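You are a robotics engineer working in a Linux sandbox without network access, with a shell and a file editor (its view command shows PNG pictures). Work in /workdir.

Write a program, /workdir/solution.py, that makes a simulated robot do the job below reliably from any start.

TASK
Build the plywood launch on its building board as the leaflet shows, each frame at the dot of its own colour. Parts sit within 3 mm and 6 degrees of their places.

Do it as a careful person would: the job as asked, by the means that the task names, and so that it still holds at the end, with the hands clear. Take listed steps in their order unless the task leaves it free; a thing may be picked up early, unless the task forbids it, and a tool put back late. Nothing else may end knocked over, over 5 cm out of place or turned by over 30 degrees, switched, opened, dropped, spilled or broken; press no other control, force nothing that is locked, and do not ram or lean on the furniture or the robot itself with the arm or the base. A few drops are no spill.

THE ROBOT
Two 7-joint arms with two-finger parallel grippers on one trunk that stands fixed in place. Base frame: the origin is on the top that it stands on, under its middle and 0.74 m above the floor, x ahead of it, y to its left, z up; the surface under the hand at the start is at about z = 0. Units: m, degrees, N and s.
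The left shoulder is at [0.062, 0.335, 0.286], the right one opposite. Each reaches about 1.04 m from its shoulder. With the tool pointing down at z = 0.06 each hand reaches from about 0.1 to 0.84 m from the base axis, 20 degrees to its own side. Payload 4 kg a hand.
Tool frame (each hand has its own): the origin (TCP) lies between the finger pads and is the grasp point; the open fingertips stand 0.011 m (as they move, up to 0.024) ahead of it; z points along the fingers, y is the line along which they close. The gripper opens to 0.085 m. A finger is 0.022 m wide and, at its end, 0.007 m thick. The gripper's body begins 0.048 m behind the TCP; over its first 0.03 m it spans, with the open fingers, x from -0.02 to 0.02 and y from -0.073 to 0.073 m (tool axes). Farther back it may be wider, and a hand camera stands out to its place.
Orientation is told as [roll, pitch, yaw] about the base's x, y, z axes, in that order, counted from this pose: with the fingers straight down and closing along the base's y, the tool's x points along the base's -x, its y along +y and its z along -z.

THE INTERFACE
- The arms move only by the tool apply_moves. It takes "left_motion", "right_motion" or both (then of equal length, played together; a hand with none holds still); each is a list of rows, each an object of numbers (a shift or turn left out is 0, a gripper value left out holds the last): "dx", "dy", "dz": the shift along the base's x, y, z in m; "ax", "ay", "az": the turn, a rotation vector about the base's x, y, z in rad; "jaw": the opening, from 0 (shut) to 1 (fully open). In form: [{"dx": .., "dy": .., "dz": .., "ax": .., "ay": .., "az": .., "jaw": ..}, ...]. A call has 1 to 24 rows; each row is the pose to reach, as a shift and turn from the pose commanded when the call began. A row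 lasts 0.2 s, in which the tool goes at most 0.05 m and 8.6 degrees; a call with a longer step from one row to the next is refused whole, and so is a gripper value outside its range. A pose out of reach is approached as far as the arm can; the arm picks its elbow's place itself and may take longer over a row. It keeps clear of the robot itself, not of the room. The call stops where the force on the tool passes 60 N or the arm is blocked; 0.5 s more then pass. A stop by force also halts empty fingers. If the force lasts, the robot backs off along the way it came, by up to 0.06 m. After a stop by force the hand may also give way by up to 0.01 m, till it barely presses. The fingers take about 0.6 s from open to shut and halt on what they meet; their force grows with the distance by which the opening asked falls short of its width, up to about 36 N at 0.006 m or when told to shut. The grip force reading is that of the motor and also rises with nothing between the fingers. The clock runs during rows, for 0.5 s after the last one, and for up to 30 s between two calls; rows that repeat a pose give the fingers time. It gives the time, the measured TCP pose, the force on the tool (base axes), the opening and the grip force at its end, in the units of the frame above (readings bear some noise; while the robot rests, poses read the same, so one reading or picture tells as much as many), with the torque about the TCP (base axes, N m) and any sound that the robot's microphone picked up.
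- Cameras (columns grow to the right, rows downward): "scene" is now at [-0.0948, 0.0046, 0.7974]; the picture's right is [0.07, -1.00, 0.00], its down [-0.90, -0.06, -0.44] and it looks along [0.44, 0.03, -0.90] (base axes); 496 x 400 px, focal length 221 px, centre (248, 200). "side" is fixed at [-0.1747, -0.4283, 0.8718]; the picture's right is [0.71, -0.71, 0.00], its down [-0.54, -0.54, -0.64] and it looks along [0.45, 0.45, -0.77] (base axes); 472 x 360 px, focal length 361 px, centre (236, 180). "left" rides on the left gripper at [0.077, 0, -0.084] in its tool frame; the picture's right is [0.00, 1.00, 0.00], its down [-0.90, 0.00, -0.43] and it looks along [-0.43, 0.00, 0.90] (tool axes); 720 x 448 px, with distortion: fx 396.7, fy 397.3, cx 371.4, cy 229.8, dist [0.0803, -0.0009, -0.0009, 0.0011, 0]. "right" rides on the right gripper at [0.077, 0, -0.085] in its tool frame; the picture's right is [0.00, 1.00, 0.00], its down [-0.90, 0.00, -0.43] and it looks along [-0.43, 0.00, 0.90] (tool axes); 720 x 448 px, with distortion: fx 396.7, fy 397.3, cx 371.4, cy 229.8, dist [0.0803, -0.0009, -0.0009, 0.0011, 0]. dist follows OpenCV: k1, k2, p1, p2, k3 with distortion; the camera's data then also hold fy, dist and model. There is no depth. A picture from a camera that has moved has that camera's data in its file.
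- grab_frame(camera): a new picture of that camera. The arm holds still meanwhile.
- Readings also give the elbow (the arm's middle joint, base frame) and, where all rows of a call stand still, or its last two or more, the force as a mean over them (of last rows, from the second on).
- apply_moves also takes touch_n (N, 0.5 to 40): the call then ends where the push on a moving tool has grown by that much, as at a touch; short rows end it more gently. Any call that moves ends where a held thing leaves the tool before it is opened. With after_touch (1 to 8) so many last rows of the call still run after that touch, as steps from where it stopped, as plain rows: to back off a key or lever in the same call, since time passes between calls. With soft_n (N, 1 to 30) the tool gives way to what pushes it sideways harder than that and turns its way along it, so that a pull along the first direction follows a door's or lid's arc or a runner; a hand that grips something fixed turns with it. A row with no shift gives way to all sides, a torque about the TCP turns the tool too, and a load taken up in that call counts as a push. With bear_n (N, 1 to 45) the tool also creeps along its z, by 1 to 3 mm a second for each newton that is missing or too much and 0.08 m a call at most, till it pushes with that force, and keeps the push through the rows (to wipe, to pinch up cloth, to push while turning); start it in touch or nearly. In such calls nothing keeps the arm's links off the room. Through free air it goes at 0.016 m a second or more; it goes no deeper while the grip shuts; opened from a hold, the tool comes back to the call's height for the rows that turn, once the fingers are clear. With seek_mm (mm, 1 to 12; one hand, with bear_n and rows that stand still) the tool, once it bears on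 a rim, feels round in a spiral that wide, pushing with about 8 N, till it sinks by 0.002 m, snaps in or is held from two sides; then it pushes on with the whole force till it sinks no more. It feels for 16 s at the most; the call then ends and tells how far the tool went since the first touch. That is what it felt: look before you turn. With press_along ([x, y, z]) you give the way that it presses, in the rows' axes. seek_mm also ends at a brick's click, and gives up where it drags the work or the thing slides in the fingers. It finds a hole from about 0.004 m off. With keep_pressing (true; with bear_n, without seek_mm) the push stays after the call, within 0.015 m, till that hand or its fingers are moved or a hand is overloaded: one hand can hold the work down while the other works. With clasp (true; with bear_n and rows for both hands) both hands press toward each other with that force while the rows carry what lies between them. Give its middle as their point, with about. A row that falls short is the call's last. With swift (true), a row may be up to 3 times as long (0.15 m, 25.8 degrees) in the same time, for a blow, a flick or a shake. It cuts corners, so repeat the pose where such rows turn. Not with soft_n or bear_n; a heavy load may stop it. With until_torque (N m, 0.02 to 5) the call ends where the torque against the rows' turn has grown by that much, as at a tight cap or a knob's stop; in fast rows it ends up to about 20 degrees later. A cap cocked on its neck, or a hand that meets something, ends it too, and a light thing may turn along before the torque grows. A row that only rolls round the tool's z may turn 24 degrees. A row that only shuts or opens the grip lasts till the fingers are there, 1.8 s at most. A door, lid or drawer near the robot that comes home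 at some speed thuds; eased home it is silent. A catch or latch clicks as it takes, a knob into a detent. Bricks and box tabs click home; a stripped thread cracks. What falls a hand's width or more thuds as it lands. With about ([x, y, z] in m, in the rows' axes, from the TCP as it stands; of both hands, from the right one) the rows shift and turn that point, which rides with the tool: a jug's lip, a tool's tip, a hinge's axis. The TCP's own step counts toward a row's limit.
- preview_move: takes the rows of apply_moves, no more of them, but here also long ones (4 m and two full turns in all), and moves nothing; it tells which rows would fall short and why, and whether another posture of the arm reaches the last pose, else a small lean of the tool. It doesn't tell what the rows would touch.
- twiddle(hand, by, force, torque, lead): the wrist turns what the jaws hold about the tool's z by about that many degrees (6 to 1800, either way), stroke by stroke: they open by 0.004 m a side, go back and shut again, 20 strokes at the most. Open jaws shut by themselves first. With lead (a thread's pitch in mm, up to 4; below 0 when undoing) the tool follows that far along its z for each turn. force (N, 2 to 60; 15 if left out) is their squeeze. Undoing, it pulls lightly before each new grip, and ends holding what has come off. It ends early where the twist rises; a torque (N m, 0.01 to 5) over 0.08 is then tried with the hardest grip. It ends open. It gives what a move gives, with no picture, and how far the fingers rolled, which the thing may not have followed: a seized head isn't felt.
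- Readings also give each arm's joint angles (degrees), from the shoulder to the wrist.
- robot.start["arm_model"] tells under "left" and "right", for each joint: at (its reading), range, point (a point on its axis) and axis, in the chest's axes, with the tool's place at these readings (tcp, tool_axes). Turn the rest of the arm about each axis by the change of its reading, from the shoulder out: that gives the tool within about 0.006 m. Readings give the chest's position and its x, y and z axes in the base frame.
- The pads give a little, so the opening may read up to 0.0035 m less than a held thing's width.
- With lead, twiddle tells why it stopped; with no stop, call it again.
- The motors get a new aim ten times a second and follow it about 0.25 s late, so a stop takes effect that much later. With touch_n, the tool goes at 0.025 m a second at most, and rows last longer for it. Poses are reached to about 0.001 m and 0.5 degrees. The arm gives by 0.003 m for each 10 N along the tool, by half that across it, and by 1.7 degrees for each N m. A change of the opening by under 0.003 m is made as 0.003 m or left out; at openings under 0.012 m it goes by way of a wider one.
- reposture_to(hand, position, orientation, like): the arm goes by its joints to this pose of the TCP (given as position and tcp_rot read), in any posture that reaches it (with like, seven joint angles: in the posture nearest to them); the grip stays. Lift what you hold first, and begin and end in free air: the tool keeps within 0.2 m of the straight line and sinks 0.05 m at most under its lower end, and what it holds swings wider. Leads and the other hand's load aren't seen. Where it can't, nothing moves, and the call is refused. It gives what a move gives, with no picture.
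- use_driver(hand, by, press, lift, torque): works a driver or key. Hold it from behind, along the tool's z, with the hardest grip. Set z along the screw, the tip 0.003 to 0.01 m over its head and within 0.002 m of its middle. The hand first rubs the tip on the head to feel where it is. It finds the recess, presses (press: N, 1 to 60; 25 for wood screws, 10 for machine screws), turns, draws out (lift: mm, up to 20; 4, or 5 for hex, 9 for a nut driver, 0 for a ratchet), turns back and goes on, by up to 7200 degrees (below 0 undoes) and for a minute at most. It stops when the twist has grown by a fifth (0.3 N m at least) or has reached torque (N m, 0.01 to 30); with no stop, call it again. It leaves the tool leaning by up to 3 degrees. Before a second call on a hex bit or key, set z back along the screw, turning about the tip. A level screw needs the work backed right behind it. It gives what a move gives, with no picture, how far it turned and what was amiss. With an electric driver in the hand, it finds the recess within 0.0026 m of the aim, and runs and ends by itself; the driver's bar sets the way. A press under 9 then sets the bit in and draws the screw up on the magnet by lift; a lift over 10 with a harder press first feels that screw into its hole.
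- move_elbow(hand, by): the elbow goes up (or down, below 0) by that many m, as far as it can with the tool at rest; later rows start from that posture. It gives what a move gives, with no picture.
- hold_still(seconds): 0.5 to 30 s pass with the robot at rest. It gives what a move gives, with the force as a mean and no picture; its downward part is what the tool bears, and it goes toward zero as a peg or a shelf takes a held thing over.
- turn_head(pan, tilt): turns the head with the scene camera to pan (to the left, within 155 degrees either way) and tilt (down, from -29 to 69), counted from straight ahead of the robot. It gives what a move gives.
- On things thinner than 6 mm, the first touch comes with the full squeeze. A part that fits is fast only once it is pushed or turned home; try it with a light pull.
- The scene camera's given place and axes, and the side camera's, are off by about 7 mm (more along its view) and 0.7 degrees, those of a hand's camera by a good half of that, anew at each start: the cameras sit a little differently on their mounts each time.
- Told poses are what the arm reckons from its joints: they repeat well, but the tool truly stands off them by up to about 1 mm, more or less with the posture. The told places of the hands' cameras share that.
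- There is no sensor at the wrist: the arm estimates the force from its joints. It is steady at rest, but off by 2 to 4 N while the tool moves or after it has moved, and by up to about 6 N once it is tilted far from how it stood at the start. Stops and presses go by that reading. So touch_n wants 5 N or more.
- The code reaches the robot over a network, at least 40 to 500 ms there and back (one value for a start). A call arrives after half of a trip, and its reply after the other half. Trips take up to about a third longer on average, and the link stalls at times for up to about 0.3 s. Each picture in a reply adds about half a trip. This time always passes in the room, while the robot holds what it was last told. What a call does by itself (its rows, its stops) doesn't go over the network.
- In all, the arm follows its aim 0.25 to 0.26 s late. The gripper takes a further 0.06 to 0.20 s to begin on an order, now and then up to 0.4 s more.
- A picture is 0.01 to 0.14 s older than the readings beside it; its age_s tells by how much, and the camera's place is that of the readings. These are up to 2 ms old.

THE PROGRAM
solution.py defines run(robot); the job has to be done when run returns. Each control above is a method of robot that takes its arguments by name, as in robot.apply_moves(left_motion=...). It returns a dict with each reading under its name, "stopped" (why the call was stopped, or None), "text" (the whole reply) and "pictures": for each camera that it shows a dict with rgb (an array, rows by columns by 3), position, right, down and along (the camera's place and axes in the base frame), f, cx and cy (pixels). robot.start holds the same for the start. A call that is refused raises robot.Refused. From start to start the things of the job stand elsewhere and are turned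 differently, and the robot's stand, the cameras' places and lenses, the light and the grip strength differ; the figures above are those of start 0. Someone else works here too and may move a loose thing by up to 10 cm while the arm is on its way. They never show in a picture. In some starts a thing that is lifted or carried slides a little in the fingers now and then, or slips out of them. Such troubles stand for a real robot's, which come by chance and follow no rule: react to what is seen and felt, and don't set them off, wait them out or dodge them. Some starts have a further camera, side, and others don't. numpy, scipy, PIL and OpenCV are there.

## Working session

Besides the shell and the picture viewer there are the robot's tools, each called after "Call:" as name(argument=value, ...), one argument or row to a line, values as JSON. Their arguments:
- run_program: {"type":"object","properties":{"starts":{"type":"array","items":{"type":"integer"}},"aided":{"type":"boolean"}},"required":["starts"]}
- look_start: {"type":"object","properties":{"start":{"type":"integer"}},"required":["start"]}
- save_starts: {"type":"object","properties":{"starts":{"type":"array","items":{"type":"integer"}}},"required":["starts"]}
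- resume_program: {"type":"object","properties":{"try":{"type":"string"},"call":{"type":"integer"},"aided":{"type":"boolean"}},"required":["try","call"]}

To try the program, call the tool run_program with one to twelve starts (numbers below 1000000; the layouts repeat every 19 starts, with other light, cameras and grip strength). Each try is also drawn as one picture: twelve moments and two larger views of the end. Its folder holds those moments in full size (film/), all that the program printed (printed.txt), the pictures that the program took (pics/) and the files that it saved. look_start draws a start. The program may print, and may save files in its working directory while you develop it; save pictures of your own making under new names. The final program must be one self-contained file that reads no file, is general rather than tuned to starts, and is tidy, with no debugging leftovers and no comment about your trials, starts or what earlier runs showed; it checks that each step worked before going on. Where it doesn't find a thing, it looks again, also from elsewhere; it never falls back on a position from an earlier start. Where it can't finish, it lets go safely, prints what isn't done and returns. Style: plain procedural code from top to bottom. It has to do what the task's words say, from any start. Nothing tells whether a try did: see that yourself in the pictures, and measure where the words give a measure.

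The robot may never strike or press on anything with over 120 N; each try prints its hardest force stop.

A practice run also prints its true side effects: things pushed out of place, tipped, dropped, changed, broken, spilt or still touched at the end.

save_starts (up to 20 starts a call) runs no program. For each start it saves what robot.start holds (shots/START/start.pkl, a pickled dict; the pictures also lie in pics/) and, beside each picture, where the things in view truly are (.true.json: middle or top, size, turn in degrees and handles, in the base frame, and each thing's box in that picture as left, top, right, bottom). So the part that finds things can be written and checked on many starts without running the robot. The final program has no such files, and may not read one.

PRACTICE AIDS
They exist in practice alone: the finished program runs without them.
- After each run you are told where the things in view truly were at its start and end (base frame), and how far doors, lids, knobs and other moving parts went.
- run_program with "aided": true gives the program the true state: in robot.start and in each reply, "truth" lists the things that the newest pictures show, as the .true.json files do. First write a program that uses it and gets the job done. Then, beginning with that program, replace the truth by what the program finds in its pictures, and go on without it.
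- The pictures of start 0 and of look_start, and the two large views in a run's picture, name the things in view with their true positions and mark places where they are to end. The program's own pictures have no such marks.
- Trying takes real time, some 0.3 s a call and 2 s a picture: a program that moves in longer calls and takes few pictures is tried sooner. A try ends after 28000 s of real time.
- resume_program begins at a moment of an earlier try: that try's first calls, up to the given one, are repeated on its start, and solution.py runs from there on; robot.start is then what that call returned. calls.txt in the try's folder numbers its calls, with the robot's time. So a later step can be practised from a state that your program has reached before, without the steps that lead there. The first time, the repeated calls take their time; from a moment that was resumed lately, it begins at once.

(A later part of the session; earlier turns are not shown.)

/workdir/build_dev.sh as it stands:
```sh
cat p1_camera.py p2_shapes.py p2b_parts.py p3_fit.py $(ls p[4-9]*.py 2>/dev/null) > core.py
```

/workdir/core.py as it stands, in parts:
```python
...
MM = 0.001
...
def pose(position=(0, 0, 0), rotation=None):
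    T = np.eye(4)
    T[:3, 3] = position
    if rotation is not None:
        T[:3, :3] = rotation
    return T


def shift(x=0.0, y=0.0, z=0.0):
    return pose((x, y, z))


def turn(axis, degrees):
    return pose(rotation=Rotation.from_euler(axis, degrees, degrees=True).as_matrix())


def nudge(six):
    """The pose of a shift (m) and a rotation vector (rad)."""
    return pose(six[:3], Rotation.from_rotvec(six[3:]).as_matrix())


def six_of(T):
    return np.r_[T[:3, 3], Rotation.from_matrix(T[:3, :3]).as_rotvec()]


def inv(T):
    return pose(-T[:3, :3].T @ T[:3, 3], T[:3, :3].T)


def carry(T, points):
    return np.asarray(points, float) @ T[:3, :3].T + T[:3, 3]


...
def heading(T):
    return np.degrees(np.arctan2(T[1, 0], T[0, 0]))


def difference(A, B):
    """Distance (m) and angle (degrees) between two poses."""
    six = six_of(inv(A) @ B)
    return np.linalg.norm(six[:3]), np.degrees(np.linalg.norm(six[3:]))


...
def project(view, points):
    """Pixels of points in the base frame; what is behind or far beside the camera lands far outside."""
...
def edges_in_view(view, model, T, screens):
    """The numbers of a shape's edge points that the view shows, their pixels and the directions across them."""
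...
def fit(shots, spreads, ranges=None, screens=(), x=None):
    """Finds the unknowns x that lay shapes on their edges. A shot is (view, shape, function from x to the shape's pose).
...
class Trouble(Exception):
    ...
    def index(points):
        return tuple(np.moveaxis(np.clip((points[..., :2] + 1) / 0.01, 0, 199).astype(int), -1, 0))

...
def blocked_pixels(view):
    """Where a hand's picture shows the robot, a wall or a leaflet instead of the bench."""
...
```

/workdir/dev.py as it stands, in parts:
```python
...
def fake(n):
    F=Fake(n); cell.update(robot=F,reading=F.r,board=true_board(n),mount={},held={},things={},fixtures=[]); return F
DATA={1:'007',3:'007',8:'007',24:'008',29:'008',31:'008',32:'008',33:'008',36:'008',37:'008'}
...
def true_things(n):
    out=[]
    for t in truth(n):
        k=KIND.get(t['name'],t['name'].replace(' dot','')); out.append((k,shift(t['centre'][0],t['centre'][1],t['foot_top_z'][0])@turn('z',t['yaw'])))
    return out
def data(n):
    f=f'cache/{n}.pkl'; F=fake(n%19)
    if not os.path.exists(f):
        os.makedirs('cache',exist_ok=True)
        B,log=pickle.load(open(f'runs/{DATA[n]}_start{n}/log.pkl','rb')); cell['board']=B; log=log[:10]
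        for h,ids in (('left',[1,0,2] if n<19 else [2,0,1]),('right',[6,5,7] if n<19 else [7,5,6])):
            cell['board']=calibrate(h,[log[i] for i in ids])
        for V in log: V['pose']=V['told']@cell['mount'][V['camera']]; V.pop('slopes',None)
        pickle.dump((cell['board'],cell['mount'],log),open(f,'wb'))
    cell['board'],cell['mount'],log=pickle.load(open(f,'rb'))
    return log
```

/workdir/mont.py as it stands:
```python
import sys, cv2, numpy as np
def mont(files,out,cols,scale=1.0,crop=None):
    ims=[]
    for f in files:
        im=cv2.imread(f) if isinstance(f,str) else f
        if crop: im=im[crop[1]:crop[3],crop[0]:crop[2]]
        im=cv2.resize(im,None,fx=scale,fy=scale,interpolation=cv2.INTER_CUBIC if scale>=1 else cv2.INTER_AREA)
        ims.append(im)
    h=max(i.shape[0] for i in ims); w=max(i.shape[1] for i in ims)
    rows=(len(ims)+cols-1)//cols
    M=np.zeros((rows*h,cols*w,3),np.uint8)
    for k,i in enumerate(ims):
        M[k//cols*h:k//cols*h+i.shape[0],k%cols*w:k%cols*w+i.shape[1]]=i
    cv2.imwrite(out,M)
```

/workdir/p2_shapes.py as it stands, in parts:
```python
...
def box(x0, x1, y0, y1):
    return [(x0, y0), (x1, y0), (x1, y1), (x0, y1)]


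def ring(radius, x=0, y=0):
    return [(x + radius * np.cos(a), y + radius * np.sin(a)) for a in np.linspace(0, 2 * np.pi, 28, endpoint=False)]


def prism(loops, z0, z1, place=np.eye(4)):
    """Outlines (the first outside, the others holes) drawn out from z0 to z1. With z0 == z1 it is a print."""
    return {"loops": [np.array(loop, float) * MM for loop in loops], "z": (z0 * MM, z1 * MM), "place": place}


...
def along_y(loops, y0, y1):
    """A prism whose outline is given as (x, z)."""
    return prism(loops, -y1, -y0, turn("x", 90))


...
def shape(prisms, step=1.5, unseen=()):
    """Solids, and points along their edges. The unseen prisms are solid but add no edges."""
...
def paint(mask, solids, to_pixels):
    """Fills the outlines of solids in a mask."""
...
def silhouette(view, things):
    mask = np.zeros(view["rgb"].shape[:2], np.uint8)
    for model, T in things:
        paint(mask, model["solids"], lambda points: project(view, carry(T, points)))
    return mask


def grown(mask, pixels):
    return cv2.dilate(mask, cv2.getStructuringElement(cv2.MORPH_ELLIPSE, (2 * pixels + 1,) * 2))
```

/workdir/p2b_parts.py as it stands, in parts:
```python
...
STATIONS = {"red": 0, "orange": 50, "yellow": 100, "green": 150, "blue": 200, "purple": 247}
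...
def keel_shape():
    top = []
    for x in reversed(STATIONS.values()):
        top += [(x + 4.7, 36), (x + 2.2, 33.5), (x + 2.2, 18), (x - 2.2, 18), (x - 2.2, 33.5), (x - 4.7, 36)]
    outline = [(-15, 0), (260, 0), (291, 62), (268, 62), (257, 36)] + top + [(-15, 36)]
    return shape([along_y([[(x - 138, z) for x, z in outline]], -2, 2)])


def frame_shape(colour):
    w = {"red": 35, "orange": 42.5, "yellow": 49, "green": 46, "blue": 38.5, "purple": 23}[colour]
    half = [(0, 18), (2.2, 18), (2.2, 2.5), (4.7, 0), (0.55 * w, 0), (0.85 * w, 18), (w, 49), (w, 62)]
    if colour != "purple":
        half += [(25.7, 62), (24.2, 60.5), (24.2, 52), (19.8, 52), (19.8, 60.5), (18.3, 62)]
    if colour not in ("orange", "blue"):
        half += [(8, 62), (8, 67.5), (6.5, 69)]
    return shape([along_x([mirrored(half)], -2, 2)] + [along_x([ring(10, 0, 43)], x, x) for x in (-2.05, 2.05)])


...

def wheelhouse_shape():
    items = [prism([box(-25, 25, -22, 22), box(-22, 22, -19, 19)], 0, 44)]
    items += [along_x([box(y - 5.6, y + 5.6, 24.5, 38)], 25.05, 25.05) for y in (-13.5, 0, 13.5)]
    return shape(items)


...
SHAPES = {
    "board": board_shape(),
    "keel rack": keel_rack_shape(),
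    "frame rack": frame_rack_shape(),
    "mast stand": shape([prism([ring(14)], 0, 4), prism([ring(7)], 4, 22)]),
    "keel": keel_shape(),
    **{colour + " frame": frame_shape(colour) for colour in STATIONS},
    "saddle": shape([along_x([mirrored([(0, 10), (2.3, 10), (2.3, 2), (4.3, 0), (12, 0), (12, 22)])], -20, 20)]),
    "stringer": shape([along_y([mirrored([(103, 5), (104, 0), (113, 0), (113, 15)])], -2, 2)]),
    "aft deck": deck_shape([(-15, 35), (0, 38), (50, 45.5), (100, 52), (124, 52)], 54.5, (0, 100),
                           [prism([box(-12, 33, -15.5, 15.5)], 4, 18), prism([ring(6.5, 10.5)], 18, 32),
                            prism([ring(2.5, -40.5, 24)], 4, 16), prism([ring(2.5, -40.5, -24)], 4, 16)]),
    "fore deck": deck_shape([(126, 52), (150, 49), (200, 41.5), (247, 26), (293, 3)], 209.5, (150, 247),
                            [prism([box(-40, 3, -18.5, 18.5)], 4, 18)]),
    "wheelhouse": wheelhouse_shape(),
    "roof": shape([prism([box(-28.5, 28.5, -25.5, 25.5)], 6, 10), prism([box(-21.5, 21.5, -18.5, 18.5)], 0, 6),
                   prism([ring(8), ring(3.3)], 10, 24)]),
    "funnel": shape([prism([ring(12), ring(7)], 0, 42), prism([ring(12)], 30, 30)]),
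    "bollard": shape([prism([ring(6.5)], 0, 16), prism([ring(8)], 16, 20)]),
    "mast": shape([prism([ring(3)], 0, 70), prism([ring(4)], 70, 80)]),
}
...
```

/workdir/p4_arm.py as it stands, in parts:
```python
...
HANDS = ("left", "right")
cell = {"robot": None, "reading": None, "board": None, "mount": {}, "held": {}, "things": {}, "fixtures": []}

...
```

View /workdir/view/a.png

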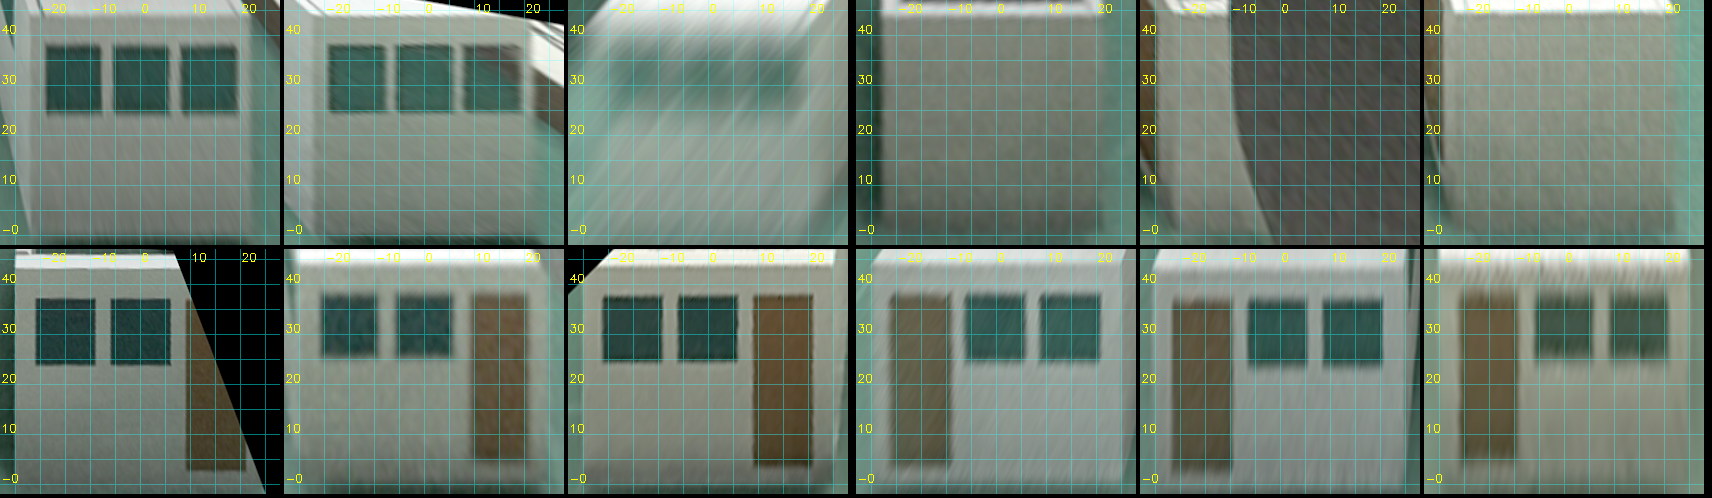

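```bash
cd /workdir && python3 - <<'EOF'
s=open('p2b_parts.py').read()
s=s.replace('''        top += [(x + 4.7, 36), (x + 2.2, 33.5), (x + 2.2, 18), (x - 2.2, 18), (x - 2.2, 33.5), (x - 4.7, 36)]''','''        top += [(x + 4.2, 36), (x + 2.2, 34), (x + 2.2, 18), (x - 2.2, 18), (x - 2.2, 34), (x - 4.2, 36)]''').replace("(268, 62)","(269, 62)")
s=s.replace("(2.2, 2.5), (4.7, 0)","(2.2, 2), (4.2, 0)")
s=s.replace('''for y in (-13.5, 0, 13.5)]
''','''for y in (-13.5, 0, 13.5)]
    items += [along_y([box(x - 6, x + 6, z, 38)], y, y) for y in (-22.05, 22.05) for x, z in ((15, 24.5), (0, 24.5), (-15, 3.5))]
''')
s=s.replace("[(0, 10), (2.3, 10), (2.3, 2), (4.3, 0), (12, 0), (12, 22)]","[(0, 16), (2.3, 16), (2.3, 2), (4.3, 0), (11.9, 0), (11.9, 22)]").replace("], -20, 20)]),","], -19.9, 19.9)]),")
s=s.replace("[(103, 5), (104, 0), (113, 0), (113, 15)]","[(103, 5), (105.5, 0), (113, 0), (113, 15)]")
s=s.replace("(0, 38), (50, 45.5)","(0, 37.5), (50, 45.6)").replace("[prism([box(-12, 33, -15.5, 15.5)], 4, 18), prism([ring(6.5, 10.5)], 18, 32),","[prism([box(-12.4, 33.4, -15.9, 15.9)], 4, 17), prism([ring(6, 10.5)], 17, 31.5),")
s=s.replace("prism([ring(2.5, -40.5, 24)], 4, 16), prism([ring(2.5, -40.5, -24)], 4, 16)","prism([ring(2.5, -39.5, 24)], 4, 15.3), prism([ring(2.5, -39.5, -24)], 4, 15.3)")
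s=s.replace("(150, 49), (200, 41.5), (247, 26), (293, 3)","(150, 50.2), (200, 42.7), (247, 27.2), (293.3, 3)").replace("prism([box(-40, 3, -18.5, 18.5)], 4, 18)","prism([box(-39.5, 2.5, -18.1, 18.1)], 4, 17)")
s=s.replace("prism([ring(8), ring(3.3)], 10, 24)","prism([ring(7.8), ring(3.3)], 10, 23.5)").replace("prism([ring(12), ring(7)], 0, 42)","prism([ring(12), ring(6.4)], 0, 41.7)")
s=s.replace("shape([prism([ring(6.5)], 0, 16), prism([ring(8)], 16, 20)])","shape([prism([ring(7)], 12, 15), prism([ring(6)], 0, 12)], 1)")
s=s.replace("shape([prism([ring(3)], 0, 70), prism([ring(4)], 70, 80)])","shape([prism([ring(4.5)], 70, 77), prism([ring(3)], 0, 70)], 1)")
open('p2b_parts.py','w').write(s)
EOF
cat > p6_find.py <<'EOF'


# ---------------------------------------------------------------- finding things

# Lowest and highest redness, blueness and lightness: logarithms, with grey at 0 and the mat's lightness at 0.
COLOURS = {
    "wood": ((0.08, -0.65, -9), (0.5, -0.1, 9)), "red": ((0.45, -0.3, -9), (9, 0.25, 9)),
    "orange": ((0.25, -9, -9), (0.8, -0.42, 9)), "yellow": ((-0.1, -9, 0), (0.25, -0.5, 9)),
    "green": ((-9, -9, 0.1), (-0.25, -0.26, 9)), "blue": ((-9, 0.22, -9), (0, 9, 9)), "purple": ((0.1, 0.22, -9), (9, 9, 9)),
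    "light": ((-0.15, -0.12, -0.1), (0.12, 0.15, 9)), "grey": ((-0.17, -0.1, -0.8), (0.1, 0.15, 9)),
    "black": ((-0.22, -0.14, -9), (0.15, 0.15, 0.05)),
}

# The colours of a thing's top, and the turn (degrees) after which its outline is the same.
LOOKS = {
    "keel rack": (["grey"], 180), "frame rack": (["grey"], 180), "keel": (["wood"], 360), "stringer": (["wood"], 180),
    **{colour + " frame": ([colour], 180) for colour in STATIONS},
    "aft deck": (["wood"], 360), "fore deck": (["wood"], 360), "roof": (["red"], 180), "wheelhouse": (["light"], 180),
    "saddle": (["light"], 180), "funnel": (["black"], 0), "bollard": (["black"], 0), "mast": (["light"], 0),
}
CELL = 1.5 * MM


def tints(view):
    if "tints" not in view:
        rgb = cv2.GaussianBlur(view["rgb"].astype(np.float32), (0, 0), 0.7) + 2
        mat = (rgb[..., 1] > 1.25 * rgb[..., 0]) & (rgb[..., 1] > 1.05 * rgb[..., 2]) & (view["blocked"] == 0)
        if mat.mean() > 0.03:
            cell["mat"][view["camera"]] = np.median(rgb[mat], 0)
        r, g, b = np.moveaxis(np.log(rgb / cell["mat"][view["camera"]]), -1, 0)
        view["tints"] = np.dstack([r - g - 0.46, b - g - 0.19, g])
    return view["tints"]


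def coloured(view, colours):
    return np.any([cv2.inRange(tints(view), *COLOURS[colour]) for colour in colours], 0)


def top_height(kind, rest):
    return max(carry(rest, face[0])[:, 2].max() for face in SHAPES[kind]["solids"][0]["faces"])


def plan_view(views, colours, known, origin, size, z):
    """A map from above of how much the level z shows the colours (1) or doesn't (-1), in all the views."""
    x, y = np.meshgrid(*[(np.arange(n // 8) * 8 + 3.5) * CELL for n in size])
    places = np.stack([origin[0] + x, origin[1] + y, np.full(x.shape, z)], -1)
    total, weight, least = np.zeros(size[::-1]), np.zeros(size[::-1]), np.ones(size[::-1])
    for view, taken in zip(views, known):
        pixels = cv2.resize(project(view, places).astype(np.float32), size)
        both = np.dstack([np.where(coloured(view, colours), 1, -1) * (taken == 0), taken == 0]).astype(np.float32)
        shows, seen = np.moveaxis(cv2.remap(both, pixels, None, cv2.INTER_LINEAR), -1, 0)
        total, weight, least = total + shows, weight + seen, np.minimum(least, shows + 1 - seen)
    return np.minimum(weight, 1) * (0.7 * total / np.maximum(weight, 1e-6) + 0.3 * least)


def likely_places(kind, rest, chart, origin):
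    """The best few (merit, pose) at which the outline of the thing, resting so, fits the map."""
    radius = np.linalg.norm(carry(rest, SHAPES[kind]["points"])[:, :2], axis=1).max()
    half, period = int(radius / CELL) + 6, LOOKS[kind][1] if rest[2, 2] > 0.9 else 360
    merit, yaws = np.full(chart.shape, -9.0), np.zeros(chart.shape)
    for yaw in np.linspace(0, period, 1 + int(np.radians(period) * radius / 0.003), endpoint=False):
        T = turn("z", yaw) @ rest
        fine = paint(np.zeros((6 * half + 3,) * 2, np.uint8), SHAPES[kind]["solids"][:1], lambda p: 3 * (carry(T, p)[:, :2] / CELL + half) + 1)
        inside, around = [cv2.resize(m.astype(np.float32), (2 * half + 1,) * 2, interpolation=cv2.INTER_AREA)
                          for m in (fine, grown(fine, 11) - grown(fine, 3))]
        match = cv2.filter2D(chart.astype(np.float32), -1, 0.6 * inside / inside.sum() - 0.4 * around / around.sum(), borderType=cv2.BORDER_CONSTANT)
        yaws[match > merit] = yaw
        merit = np.maximum(merit, match)
    rows, columns = np.nonzero((merit == cv2.dilate(merit, np.ones((9, 9)))) & (merit > 0.25))
    places = [(merit[r, c], shift(origin[0] + c * CELL, origin[1] + r * CELL) @ turn("z", yaws[r, c]) @ rest) for r, c in zip(rows, columns)]
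    return sorted(places, key=lambda place: -place[0])[:4]


def settle(kind, T, views, screens, ranges=(0.004, 0.004, 0, 0, 0, 0.03)):
    """A resting thing's pose, fitted to its edges, and the share of them that the views show."""
    model = SHAPES[kind]
    views = [view for view in views if len(edges_in_view(view, model, T, screens)[0]) > 20]
    if not views:
        return T, 0.0
    ranges = np.array(ranges) * [1, 1, 1, 1, 1, LOOKS[kind][1] > 0 or T[2, 2] < 0.9]
    spreads = np.maximum(ranges, [0, 0, 0.0004, 0.003, 0.003, 1e-6])
    level = pose(T[:3, 3]) @ turn("z", heading(T))

    def place(x):
        return level @ nudge(x) @ inv(level) @ T

    x, share, _ = fit([(view, model, place) for view in views], spreads, ranges, screens)
    return place(x), share


def find(kind, views, rests, others, middle, reach):
    """Looks for a thing in the pictures, within reach (x, y) of the middle; gives (merit, pose) for each likely place."""
    colours = LOOKS[kind][0]
    masked = others + (cell["fixtures"] if colours[0] in ("light", "grey", "black") else [])
    known = [view["blocked"] | grown(silhouette(view, masked), 1) for view in views]
    size = tuple(8 * int(2 * r / CELL / 8 + 1) for r in reach)
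    origin = middle[:2] - reach
    places = []
    for rest in rests:
        chart = plan_view(views, colours, known, origin, size, top_height(kind, rest))
        places += likely_places(kind, rest, chart, origin)
    found = []
    for merit, T in sorted(places, key=lambda place: -place[0])[:4]:
        T, share = settle(kind, T, views, others + cell["fixtures"])
        found.append((merit, share, T))
    return found
EOF
sed -i 's/"mount": {}, "held": {}/"mount": {}, "mat": {}, "held": {}/' p4_arm.py
python3 - <<'EOF'
s=open('/workdir/dev.py').read()
s=s.replace("        for V in log: V['pose']=V['told']@cell['mount'][V['camera']]; V.pop('slopes',None)\n","        for V in log:\n            V['pose']=V['told']@cell['mount'][V['camera']]; V.pop('slopes',None); cell['reading']=V['reading']; V['blocked']=blocked_pixels(V)\n")
s=s.replace("cell.update(robot=F,","cell.update(mat={},robot=F,")
open('/workdir/dev.py','w').write(s)
EOF
rm -rf cache; sh build_dev.sh; cat > t3.py <<'EOF'
from dev import *
import time,sys
for n in map(int,sys.argv[1:]):
    log=data(n); B=cell['board']; cell['fixtures']=[(SHAPES['board'],B)]; th=true_things(n); others=[]
    mid=carry(B,(.09,.08,0)); R=np.array([.42,.53])
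    for kind,zs in [('frame rack',[0]),('keel rack',[0]),('keel',[4])]+[(c+' frame',[4]) for c in STATIONS]+[('mast',[4]),('aft deck',[0]),('fore deck',[0]),('roof',[0]),('wheelhouse',[0]),('funnel',[0]),('stringer',[0,7]),('stringer',[0,7]),('saddle',[0]),('saddle',[0]),('bollard',[0]),('bollard',[0])]:
        t=time.time(); f=find(kind,log,[shift(z=z*MM) for z in zs],others,mid,R)
        f.sort(key=lambda a:-a[0]*a[1])
        e=''
        if f:
            T=f[0][2]; c=[six_of(inv(b)@T) for a,b in th if a==kind]
            e=(min(c,key=lambda s:np.linalg.norm(s[:3]))*[1e3,1e3,1e3,57,57,57]).round(1) if c else (carry(inv(B),T[:3,3])*1e3).round(1)
            if 'rack' in kind: cell['fixtures'].append((SHAPES[kind],T))
            else: others.append((SHAPES[kind],T))
            if kind=='mast': cell['fixtures'].append((SHAPES['mast stand'],pose(T[:3,3]*[1,1,0])))
        print(n,'%-12s'%kind,' '.join('%.2f/%.2f'%a[:2] for a in f).ljust(40),e,'%.1fs'%(time.time()-t))
EOF
python3 t3.py 24 32
```

```text
Traceback (most recent call last):
  File "/workdir/t3.py", line 4, in <module>
    log=data(n); B=cell['board']; cell['fixtures']=[(SHAPES['board'],B)]; th=true_things(n); others=[]
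  File "/workdir/dev.py", line 115, in data
    V['pose']=V['told']@cell['mount'][V['camera']]; V.pop('slopes',None); cell['reading']=V['reading']; V['blocked']=blocked_pixels(V)
                                                                                                                     ~~~~~~~~~~~~~~^^^
  File "/workdir/core.py", line 740, in blocked_pixels
    return grown(mask | silhouette(view, view["screens"]), 3)
                        ~~~~~~~~~~^^^^^^^^^^^^^^^^^^^^^^^
  File "/workdir/core.py", line 206, in silhouette
    paint(mask, model["solids"], lambda points: project(view, carry(T, points)))
    ~~~~~^^^^^^^^^^^^^^^^^^^^^^^^^^^^^^^^^^^^^^^^^^^^^^^^^^^^^^^^^^^^^^^^^^^^^^^
  File "/workdir/core.py", line 193, in paint
    lower, upper = [[np.round(to_pixels(loop) * 8).astype(np.int32) for loop in face] for face in solid["faces"]]
                                                                                                  ~~~~~^^^^^^^^^
KeyError: 'faces'
```

```bash
cd /workdir && sed -i "s/V.pop('slopes',None); cell\['reading'\]=V\['reading'\];/V.pop('slopes',None); cell['reading']=V['reading']; V['screens']=[(hand_shape(V['opening']),V['tool'])];/" dev.py && python3 t3.py 24 32
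```

```text
24 frame rack   0.47/0.55 0.44/0.22 0.44/0.21 0.44/0.18  [-147.    60.1   -0.4] 5.4s
24 keel rack    0.70/0.61 0.69/0.28 0.56/0.32 0.35/0.34  [135.2 160.2  -0.4] 5.5s
24 keel         0.41/0.17 0.41/0.17 0.41/0.16 0.41/0.15  [-5.452e+02  6.970e+01  1.000e-01 -0.000e+00 -0.000e+00  8.940e+01] 9.4s
24 red frame    0.69/0.80 0.39/0.22 0.39/0.19 0.42/0.15  [  0.4   1.3   0.2  -0.4   0.  179. ] 2.1s
24 orange frame 0.58/0.81 0.50/0.28 0.60/0.21 0.35/0.30  [ 3.000e-01  5.000e-01 -0.000e+00 -1.000e-01 -1.000e-01  1.787e+02] 2.1s
24 yellow frame                                           1.2s
24 green frame  0.25/0.42                                [-1.048e+02  1.200e+01  1.000e-01 -3.000e-01 -0.000e+00  1.789e+02] 1.2s
24 blue frame   0.68/0.78 0.33/0.70 0.31/0.54 0.32/0.28  [  0.3   0.9  -0.9  -0.7  -0.2 178.8] 1.4s
24 purple frame 0.73/0.66 0.32/0.74 0.35/0.55 0.32/0.57  [  0.2   0.3   0.2  -0.    0.  178.3] 1.1s
24 mast         0.82/0.68 0.61/0.28 0.62/0.19 0.63/0.15  [-14.7 190.    4. ] 0.8s
24 aft deck     0.81/0.86 0.62/0.34 0.38/0.28 0.38/0.26  [ 0.1  0.   0.5  0.2 -0.   0. ] 6.0s
24 fore deck    0.80/0.95 0.41/0.30 0.39/0.24 0.40/0.21  [ 0.1  0.3  0.4  0.   0.2 -0.2] 5.3s
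24 roof         0.96/0.83                                [-0.1  0.1  0.2 -0.   0.   0.1] 1.0s
24 wheelhouse   0.87/0.73 0.37/0.17 0.38/0.14 0.31/0.14  [ 4.00e-01 -1.00e-01  1.00e-01 -3.00e-01 -4.00e-01  1.79e+02] 1.8s
24 funnel       0.84/0.93 0.43/0.22 0.52/0.15 0.43/0.14  [ -0.1   0.2  -0.1   0.    0.  -46.8] 0.6s
24 stringer     0.66/0.77 0.58/0.84 0.58/0.56 0.56/0.33  [-2.000e-01  5.000e-01 -1.600e+00 -4.000e-01  1.000e-01 -1.791e+02] 6.9s
24 stringer     0.58/0.84 0.56/0.59 0.58/0.56 0.56/0.33  [-0.1 -0.1  0.3 -0.  -0.  -0.4] 6.2s
24 saddle       0.92/0.82 0.94/0.65 0.57/0.26 0.65/0.22  [  0.3   1.1  -0.2  -0.   -0.  178.7] 1.4s
24 saddle       0.94/0.65 0.56/0.28 0.57/0.26 0.65/0.22  [ 0.4 -0.9 -0.7 -0.   0.  -0.3] 1.5s
24 bollard      0.83/0.75 0.81/0.70 0.71/0.50 0.55/0.19  [ 198.9 -129.5    1. ] 1.3s
24 bollard      0.81/0.70 0.71/0.50 0.53/0.37 0.55/0.19  [279.6  92.6   1.5] 1.1s
32 frame rack   0.46/0.60 0.47/0.22 0.47/0.15 0.48/0.14  [-148.4   60.4   -0.4] 5.3s
32 keel rack    0.76/0.59 0.74/0.32 0.35/0.29 0.35/0.26  [134.7 160.1  -0.5] 5.1s
32 keel         0.36/0.18 0.36/0.16 0.37/0.16 0.36/0.15  [-546.8   49.    -0.     0.     0.    90. ] 10.8s
32 red frame    0.71/0.70 0.40/0.20 0.35/0.10 0.35/0.06  [  -0.4   -0.5    0.2    0.2   -0.  -178.6] 2.5s
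32 orange frame 0.45/0.80 0.62/0.29 0.43/0.33 0.37/0.11  [  -0.    -0.6   -0.5    0.4    0.2 -178.7] 2.4s
32 yellow frame                                           1.4s
32 green frame                                            1.5s
32 blue frame   0.68/0.78 0.29/0.64 0.31/0.59            [  -0.3   -0.5   -0.4    0.3    0.  -179. ] 1.5s
32 purple frame 0.71/0.75 0.29/0.55 0.27/0.59            [ 1.000e-01 -1.300e+00 -1.000e+00  2.000e-01 -1.000e-01 -1.789e+02] 1.0s
32 mast         0.82/0.65 0.74/0.56 0.72/0.19 0.64/0.14  [-15.6 190.3   4.2] 0.9s
32 aft deck     0.81/0.86 0.63/0.37 0.38/0.31 0.38/0.12  [ 0.8  0.9 -0.2  0.   0.1  0.3] 5.9s
32 fore deck    0.79/0.93 0.40/0.30 0.40/0.22 0.40/0.18  [ 0.7 -0.3 -0.2  0.2 -0.   0.5] 6.0s
32 roof         0.96/0.60                                [ 6.000e-01  7.000e-01  6.000e-01 -2.000e-01 -1.000e-01  1.789e+02] 1.8s
32 wheelhouse   0.83/0.62 0.33/0.13                      [ 2.00e-01  0.00e+00 -0.00e+00  3.00e-01 -1.00e-01 -1.79e+02] 2.1s
32 funnel       0.68/0.86 0.46/0.16 0.52/0.12 0.44/0.12  [  0.4   1.    0.1  -0.2  -0.1 -95.5] 1.4s
32 stringer     0.64/0.66 0.67/0.59 0.59/0.55 0.60/0.53  [ 0.4  0.5 -9.7  0.1 -0.1  0.3] 9.5s
32 stringer     0.67/0.59 0.59/0.55 0.60/0.53 0.59/0.54  [ 0.5  0.6 -7.7 -0.  -0.2 -0.3] 7.1s
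32 saddle       0.90/0.90 0.95/0.74 0.62/0.19 0.57/0.14  [-0.4 -0.  -0.5 -0.  -0.   0.1] 1.1s
32 saddle       0.95/0.74 0.62/0.19 0.57/0.19 0.57/0.14  [ 0.2  0.5 -0.5 -0.1 -0.   0.1] 1.3s
32 bollard      0.76/0.73 0.78/0.63 0.68/0.44 0.56/0.34  [370.7 175.3   0.7] 1.0s
32 bollard      0.78/0.63 0.68/0.44 0.56/0.34 0.56/0.15  [ 3.483e+02  1.025e+02 -2.000e-01] 0.8s
```

```bash
cd /workdir && python3 - <<'EOF'
s=open('p6_find.py').read()
i=s.index('# The colours of a thing'); j=s.index('def tints')
s=s[:i]+'''# For a thing that stands upright: its top's colour and height (mm), and the turn after which its outline is the same.
LOOKS = {
    "keel rack": ("grey", 4, 180), "frame rack": ("grey", 4, 180), "keel": ("wood", 30, 360), "stringer": ("wood", 12, 180),
    **{colour + " frame": (colour, 62, 180) for colour in STATIONS},
    "aft deck": ("wood", 4, 360), "fore deck": ("wood", 4, 360), "roof": ("red", 10, 180), "wheelhouse": ("light", 44, 180),
    "saddle": ("light", 22, 180), "funnel": ("black", 42, 0), "bollard": ("black", 15, 0), "mast": ("light", 76, 0),
}


'''+s[j:]
i=s.index('def coloured'); 
s=s[:i]+'''def plan_view(views, colour, known, middle, reach, step, z):
    """A map from above of how much the level z shows the colour (1) or doesn't (-1), in all the views."""
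    size = tuple(8 * int(2 * r / step / 8 + 1) for r in reach)
    x, y = np.meshgrid(*[m - r + (np.arange(n // 8) * 8 + 3.5) * step for m, r, n in zip(middle, reach, size)])
    places = np.stack([x, y, np.full(x.shape, z)], -1)
    total, weight, least = np.zeros(size[::-1]), np.zeros(size[::-1]), np.ones(size[::-1])
    for view, taken in zip(views, known):
        pixels = cv2.resize(project(view, places).astype(np.float32), size)
        both = np.dstack([np.where(cv2.inRange(tints(view), *COLOURS[colour]), 1, -1) * (taken == 0), taken == 0]).astype(np.float32)
        shows, seen = np.moveaxis(cv2.remap(both, pixels, None, cv2.INTER_LINEAR), -1, 0)
        total, weight, least = total + shows, weight + seen, np.minimum(least, shows + 1 - seen)
    return (np.minimum(weight, 1) * (0.7 * total / np.maximum(weight, 1e-6) + 0.3 * least)).astype(np.float32)


def likely_places(kind, rest, views, known, middle, reach):
    """The best few (merit, pose) at which the outline of the thing, resting so, fits the colours in the views."""
    colour, top, period = LOOKS[kind]
    step = 0.003 if kind.endswith(("rack", "deck")) else 0.0015
    chart = plan_view(views, colour, known, middle, reach, step, carry(rest, (0, 0, top * MM))[2])
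    radius = np.linalg.norm(carry(rest, SHAPES[kind]["points"])[:, :2], axis=1).max()
    half = int(radius / step) + 6
    merit, yaws = np.full(chart.shape, -9.0), np.zeros(chart.shape)
    for yaw in np.linspace(0, period, 1 + int(np.radians(period) * radius / step / 2), endpoint=False):
        T = turn("z", yaw) @ rest
        fine = paint(np.zeros((6 * half + 3,) * 2, np.uint8), SHAPES[kind]["solids"][:1], lambda p: 3 * (carry(T, p)[:, :2] / step + half) + 1)
        inside, around = [cv2.resize(m.astype(np.float32), (2 * half + 1,) * 2, interpolation=cv2.INTER_AREA)
                          for m in (fine, grown(fine, 11) - grown(fine, 3))]
        match = cv2.filter2D(chart, -1, 0.6 * inside / inside.sum() - 0.4 * around / around.sum(), borderType=cv2.BORDER_CONSTANT)
        yaws[match > merit] = yaw
        merit = np.maximum(merit, match)
    peaks = np.argwhere((merit == cv2.dilate(merit, np.ones((15, 15)))) & (merit > 0.3))
    return [(merit[r, c], shift(*(middle[:2] - reach + step * np.array([c, r]))) @ turn("z", yaws[r, c]) @ rest) for r, c in peaks]


def settle(kind, T, views, screens, ranges):
    """A resting thing's pose, fitted to its edges, and the share of them that the views show."""
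    model = SHAPES[kind]
    views = [view for view in views if len(edges_in_view(view, model, T, screens)[0]) > 20]
    if not views:
        return T, 0.0
    spreads = np.maximum(ranges, [0, 0, 0.0004, 0.003, 0.003, 1e-6])
    level = pose(T[:3, 3]) @ turn("z", heading(T))

    def place(x):
        return level @ nudge(x) @ inv(level) @ T

    x, share, _ = fit([(view, model, place) for view in views], spreads, ranges, screens)
    return place(x), share


def leeway(kind):
    """How far a thing may lie from a first guess, along and about its axes."""
    if kind == "stringer":
        return np.array([0.012, 0.003, 0.007, 0, 0.06, 0.02])
    return np.array([0.005, 0.005, 0, 0, 0, 0.04 if LOOKS[kind][2] else 0])


def find(kind, views, rests, others, middle, reach):
    """Looks for a thing in the pictures, within reach (x, y) of the middle; gives (merit, pose) for each likely place."""
    masked = others + (cell["fixtures"] if LOOKS[kind][0] in ("light", "grey", "black") else [])
    known = [view["blocked"] | grown(silhouette(view, masked), 1) for view in views]
    places = [place for rest in rests for place in likely_places(kind, rest, views, known, middle, np.array(reach))]
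    found = []
    for merit, T in sorted(places, key=lambda place: -place[0])[:4]:
        T, share = settle(kind, T, views, others + cell["fixtures"], leeway(kind))
        found.append((merit, share, T))
    return found
'''
open('p6_find.py','w').write(s)
EOF
sh build_dev.sh; cat > t3.py <<'EOF'
from dev import *
import time,sys
np.set_printoptions(suppress=True,linewidth=200)
for n in map(int,sys.argv[1:]):
    log=data(n); B=cell['board']; cell['fixtures']=[(SHAPES['board'],B)]; th=true_things(n); others=[]; t=time.time(); line=[]
    for kind,z in [('frame rack',0),('keel rack',0),('keel',4)]+[(c+' frame',4) for c in STATIONS]+[('mast',4),('aft deck',0),('fore deck',0),('roof',0),('wheelhouse',0),('funnel',0),('stringer',4),('stringer',4),('saddle',0),('saddle',0),('bollard',0),('bollard',0)]:
        mid=carry(B,(.09,.08,0)); R=np.array([.42,.53])
        if kind=='keel': mid=cell['fixtures'][2][1][:3,3]; R=np.array([.18,.18])
        if kind.endswith('frame'): mid=cell['fixtures'][1][1][:3,3]; R=np.array([.13,.13])
        f=find(kind,log,[shift(z=z*MM)],others,mid,R)
        f.sort(key=lambda a:-a[0]*a[1])
        e='';bad=True
        if f:
            T=f[0][2]; c=[six_of(inv(b)@T) for a,b in th if a==kind]
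            e=(min(c,key=lambda s:np.linalg.norm(s[:3]))*[1e3,1e3,1e3,57.3,57.3,57.3]).round(1) if c else (carry(inv(B),T[:3,3])*1e3).round(0)
            bad=c and np.linalg.norm(e[:3])>2.5
            if 'rack' in kind: cell['fixtures'].append((SHAPES[kind],T))
            else: others.append((SHAPES[kind],T))
            if kind=='mast': cell['fixtures'].append((SHAPES['mast stand'],pose(T[:3,3]*[1,1,0])))
            nxt=[a for a in f[1:] if difference(a[2],T)[0]>.01]
            line.append('%s %.2f/%.2f'%(kind[:5],*f[0][:2])+(' (%.2f/%.2f %s)'%(*nxt[0][:2],(carry(inv(B),nxt[0][2][:3,3])*1e3).round(0)[:2]) if nxt and nxt[0][0]*nxt[0][1]>.25 and not(kind in('stringer','saddle','bollard') and sum(l.startswith(kind[:5]) for l in line)==0) else ''))
        if bad: print('  BAD',n,'%-12s'%kind,' '.join('%.2f/%.2f'%a[:2] for a in f).ljust(40),e)
    print(n,'%.0fs'%(time.time()-t),'; '.join(line))
EOF
(python3 t3.py 1 3 8 24 29 > /tmp/a.txt 2>&1 &  python3 t3.py 31 32 33 36 37 > /tmp/b.txt 2>&1; wait); cat /tmp/a.txt /tmp/b.txt
```

```text
1 32s frame 0.52/0.61; keel  0.78/0.55; keel 0.55/0.59; red f 0.63/0.72; orang 0.40/0.87; yello 0.55/0.76; green 0.51/0.68; blue  0.59/0.79; purpl 0.75/0.72; mast 0.83/0.52 (0.62/0.42 [105. 226.]); aft d 0.75/0.82; fore  0.74/0.92; roof 0.95/0.78; wheel 0.77/0.80; funne 0.73/0.84; strin 0.66/0.86; strin 0.64/0.89 (0.37/0.86 [ 87. -33.]); saddl 0.89/0.67; saddl 0.89/0.66; bolla 0.86/0.84; bolla 0.75/0.61 (0.67/0.52 [564. -33.])
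3 38s frame 0.53/0.63; keel  0.79/0.52; keel 0.52/0.36; red f 0.66/0.75; orang 0.51/0.86; yello 0.77/0.79; green 0.39/0.64; blue  0.62/0.83; purpl 0.73/0.78; mast 0.82/0.56; aft d 0.82/0.76; fore  0.80/0.97; roof 0.95/0.75; wheel 0.83/0.61; funne 0.79/0.66; strin 0.63/0.77; strin 0.80/0.58; saddl 0.94/0.85; saddl 0.91/0.69; bolla 0.86/0.62; bolla 0.75/0.58 (0.65/0.51 [564. -34.])
  BAD 8 keel         0.67/0.46                                [-17.7   1.2   0.5  -0.    0.1 179.8]
8 34s frame 0.50/0.62; keel  0.63/0.52; keel 0.67/0.46; red f 0.60/0.69; orang 0.52/0.80; yello 0.41/0.76; green 0.56/0.73; blue  0.62/0.79; purpl 0.76/0.74; mast 0.87/0.55; aft d 0.79/0.74; fore  0.79/0.92; roof 0.96/0.82; wheel 0.83/0.62; funne 0.78/0.81; strin 0.65/0.79; strin 0.58/0.59 (0.30/0.93 [159. 207.]); saddl 0.93/0.88; saddl 0.90/0.83; bolla 0.87/0.67; bolla 0.80/0.68 (0.65/0.48 [564. -34.])
  BAD 24 keel         0.54/0.53                                [ -8.    0.4  -0.7  -0.2   0.  179.9]
  BAD 24 stringer     0.56/0.39 0.53/0.40 0.52/0.39 0.54/0.37  [557.7  -2.8   9.    0.2   0.3 -85.9]
24 43s frame 0.47/0.55; keel  0.69/0.61; keel 0.54/0.53; red f 0.75/0.80; orang 0.53/0.81; yello 0.61/0.71; green 0.40/0.80; blue  0.71/0.78 (0.34/0.80 [-199.   -7.]); purpl 0.78/0.68 (0.35/0.79 [-199.  -19.]); mast 0.89/0.68; aft d 0.80/0.86 (0.63/0.42 [458. 312.]); fore  0.79/0.96; roof 0.96/0.82; wheel 0.87/0.73; funne 0.85/0.93; strin 0.65/0.78; strin 0.56/0.39; saddl 0.92/0.82; saddl 0.94/0.64; bolla 0.83/0.75; bolla 0.81/0.69 (0.71/0.50 [565. -35.])
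  BAD 29 keel         0.59/0.47                                [-10.8  -0.2   0.5  -0.7   0.5 179.8]
  BAD 29 stringer     0.64/0.59 0.54/0.67 0.86/0.30 0.47/0.30  [ -1.9  -0.5   1.6  -0.6  -0.1 179.7]
  BAD 29 stringer     0.54/0.67 0.86/0.30 0.46/0.32 0.47/0.30  [ -1.8  -0.5   2.8  -1.9   0.3 179.7]
29 46s frame 0.46/0.57; keel  0.58/0.50; keel 0.59/0.47; red f 0.66/0.67; orang 0.62/0.81; yello 0.66/0.71; green 0.41/0.74; blue  0.72/0.74; purpl 0.77/0.64; mast 0.86/0.61; aft d 0.80/0.70; fore  0.79/0.88; roof 0.97/0.71; wheel 0.79/0.51; funne 0.77/0.68; strin 0.64/0.59; strin 0.54/0.67 (0.86/0.30 [526. 340.]); saddl 0.96/0.76; saddl 0.57/0.48 (0.62/0.42 [-177.  299.]); bolla 0.87/0.63; bolla 0.72/0.60 (0.69/0.59 [564. -36.])
31 36s frame 0.49/0.53; keel  0.67/0.60; keel 0.56/0.51; red f 0.75/0.82; orang 0.53/0.83; yello 0.65/0.74; green 0.40/0.77; blue  0.77/0.75 (0.35/0.79 [-201.   -9.]); purpl 0.80/0.62 (0.34/0.75 [-201.  -20.]); mast 0.84/0.53; aft d 0.78/0.83 (0.62/0.44 [407. 311.]); fore  0.78/0.86; roof 0.96/0.58; wheel 0.83/0.60; funne 0.74/0.89; strin 0.70/0.78; strin 0.56/0.87 (0.80/0.37 [ 525. -171.]); saddl 0.93/0.80; saddl 0.94/0.77; bolla 0.85/0.65; bolla 0.72/0.43
  BAD 32 keel                                                  
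  BAD 32 red frame                                             
  BAD 32 orange frame                                          
  BAD 32 yellow frame                                          
  BAD 32 green frame                                           
  BAD 32 blue frame                                            
  BAD 32 purple frame                                          
32 38s frame 0.48/0.19; keel  0.36/0.32; mast 0.74/0.56 (0.76/0.50 [-220.   -8.]); aft d 0.80/0.86; fore  0.79/0.93; roof 0.96/0.60; wheel 0.83/0.62; funne 0.65/0.86; strin 0.65/0.68; strin 0.67/0.57 (0.60/0.52 [ 94. 206.]); saddl 0.90/0.90; saddl 0.95/0.74; bolla 0.76/0.73; bolla 0.78/0.63
  BAD 33 keel         0.52/0.44                                [ -10.6    1.9    0.     0.1    0.1 -179.9]
33 35s frame 0.45/0.56; keel  0.66/0.52; keel 0.52/0.44; red f 0.62/0.68; orang 0.45/0.79; yello 0.54/0.73; green 0.42/0.69; blue  0.74/0.71; purpl 0.78/0.70; mast 0.85/0.58; aft d 0.78/0.73; fore  0.78/0.89; roof 0.95/0.68; wheel 0.92/0.71; funne 0.89/0.71; strin 0.70/0.87; strin 0.67/0.55; saddl 0.90/0.77; saddl 0.90/0.76; bolla 0.81/0.75; bolla 0.74/0.62 (0.70/0.54 [565. -34.])
  BAD 36 keel                                                  
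  BAD 36 red frame                                             
  BAD 36 orange frame                                          
  BAD 36 yellow frame                                          
  BAD 36 green frame                                           
  BAD 36 blue frame                                            
  BAD 36 purple frame                                          
36 44s frame 0.49/0.19; keel  0.36/0.29; mast 0.78/0.66 (0.74/0.52 [-219.  -12.]); aft d 0.80/0.81; fore  0.78/0.93; roof 0.97/0.68; wheel 0.87/0.57; funne 0.80/0.71; strin 0.73/0.79; strin 0.72/0.74 (0.62/0.52 [131. 206.]); saddl 0.91/0.76; saddl 0.94/0.62; bolla 0.81/0.76; bolla 0.79/0.63
37 47s frame 0.48/0.55; keel  0.70/0.59; keel 0.57/0.48; red f 0.67/0.71; orang 0.57/0.85; yello 0.75/0.76; green 0.39/0.78; blue  0.65/0.80; purpl 0.74/0.79; mast 0.86/0.65; aft d 0.80/0.82 (0.64/0.46 [411. 326.]); fore  0.79/0.87; roof 0.96/0.75; wheel 0.84/0.70; funne 0.62/0.84; strin 0.76/0.80; strin 0.77/0.77; saddl 0.89/0.69; saddl 0.65/0.86 (0.38/0.69 [200. 249.]); bolla 0.78/0.63; bolla 0.75/0.64 (0.71/0.53 [564. -33.])
```

```bash
cd /workdir && cat > t5.py <<'EOF'
from dev import *
ims=[]
for n,i in ((29,9),(24,1),(29,4)):
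    V=data(n)[i]; t=tints(V); im=V['rgb'][...,::-1].copy(); m=np.zeros_like(im)
    m[cv2.inRange(t,*COLOURS['wood'])>0]=(0,128,255); m[cv2.inRange(t,*COLOURS['light'])>0]=(255,255,255); m[cv2.inRange(t,*COLOURS['black'])>0]=(255,0,0); m[V['blocked']>0]//=3; m[V['blocked']>0]+=np.uint8([0,50,0])
    ims+=[im,m]
mont(ims,'view/a.png',2,.9)
EOF
python3 t5.py
```

```text
(no output)
```

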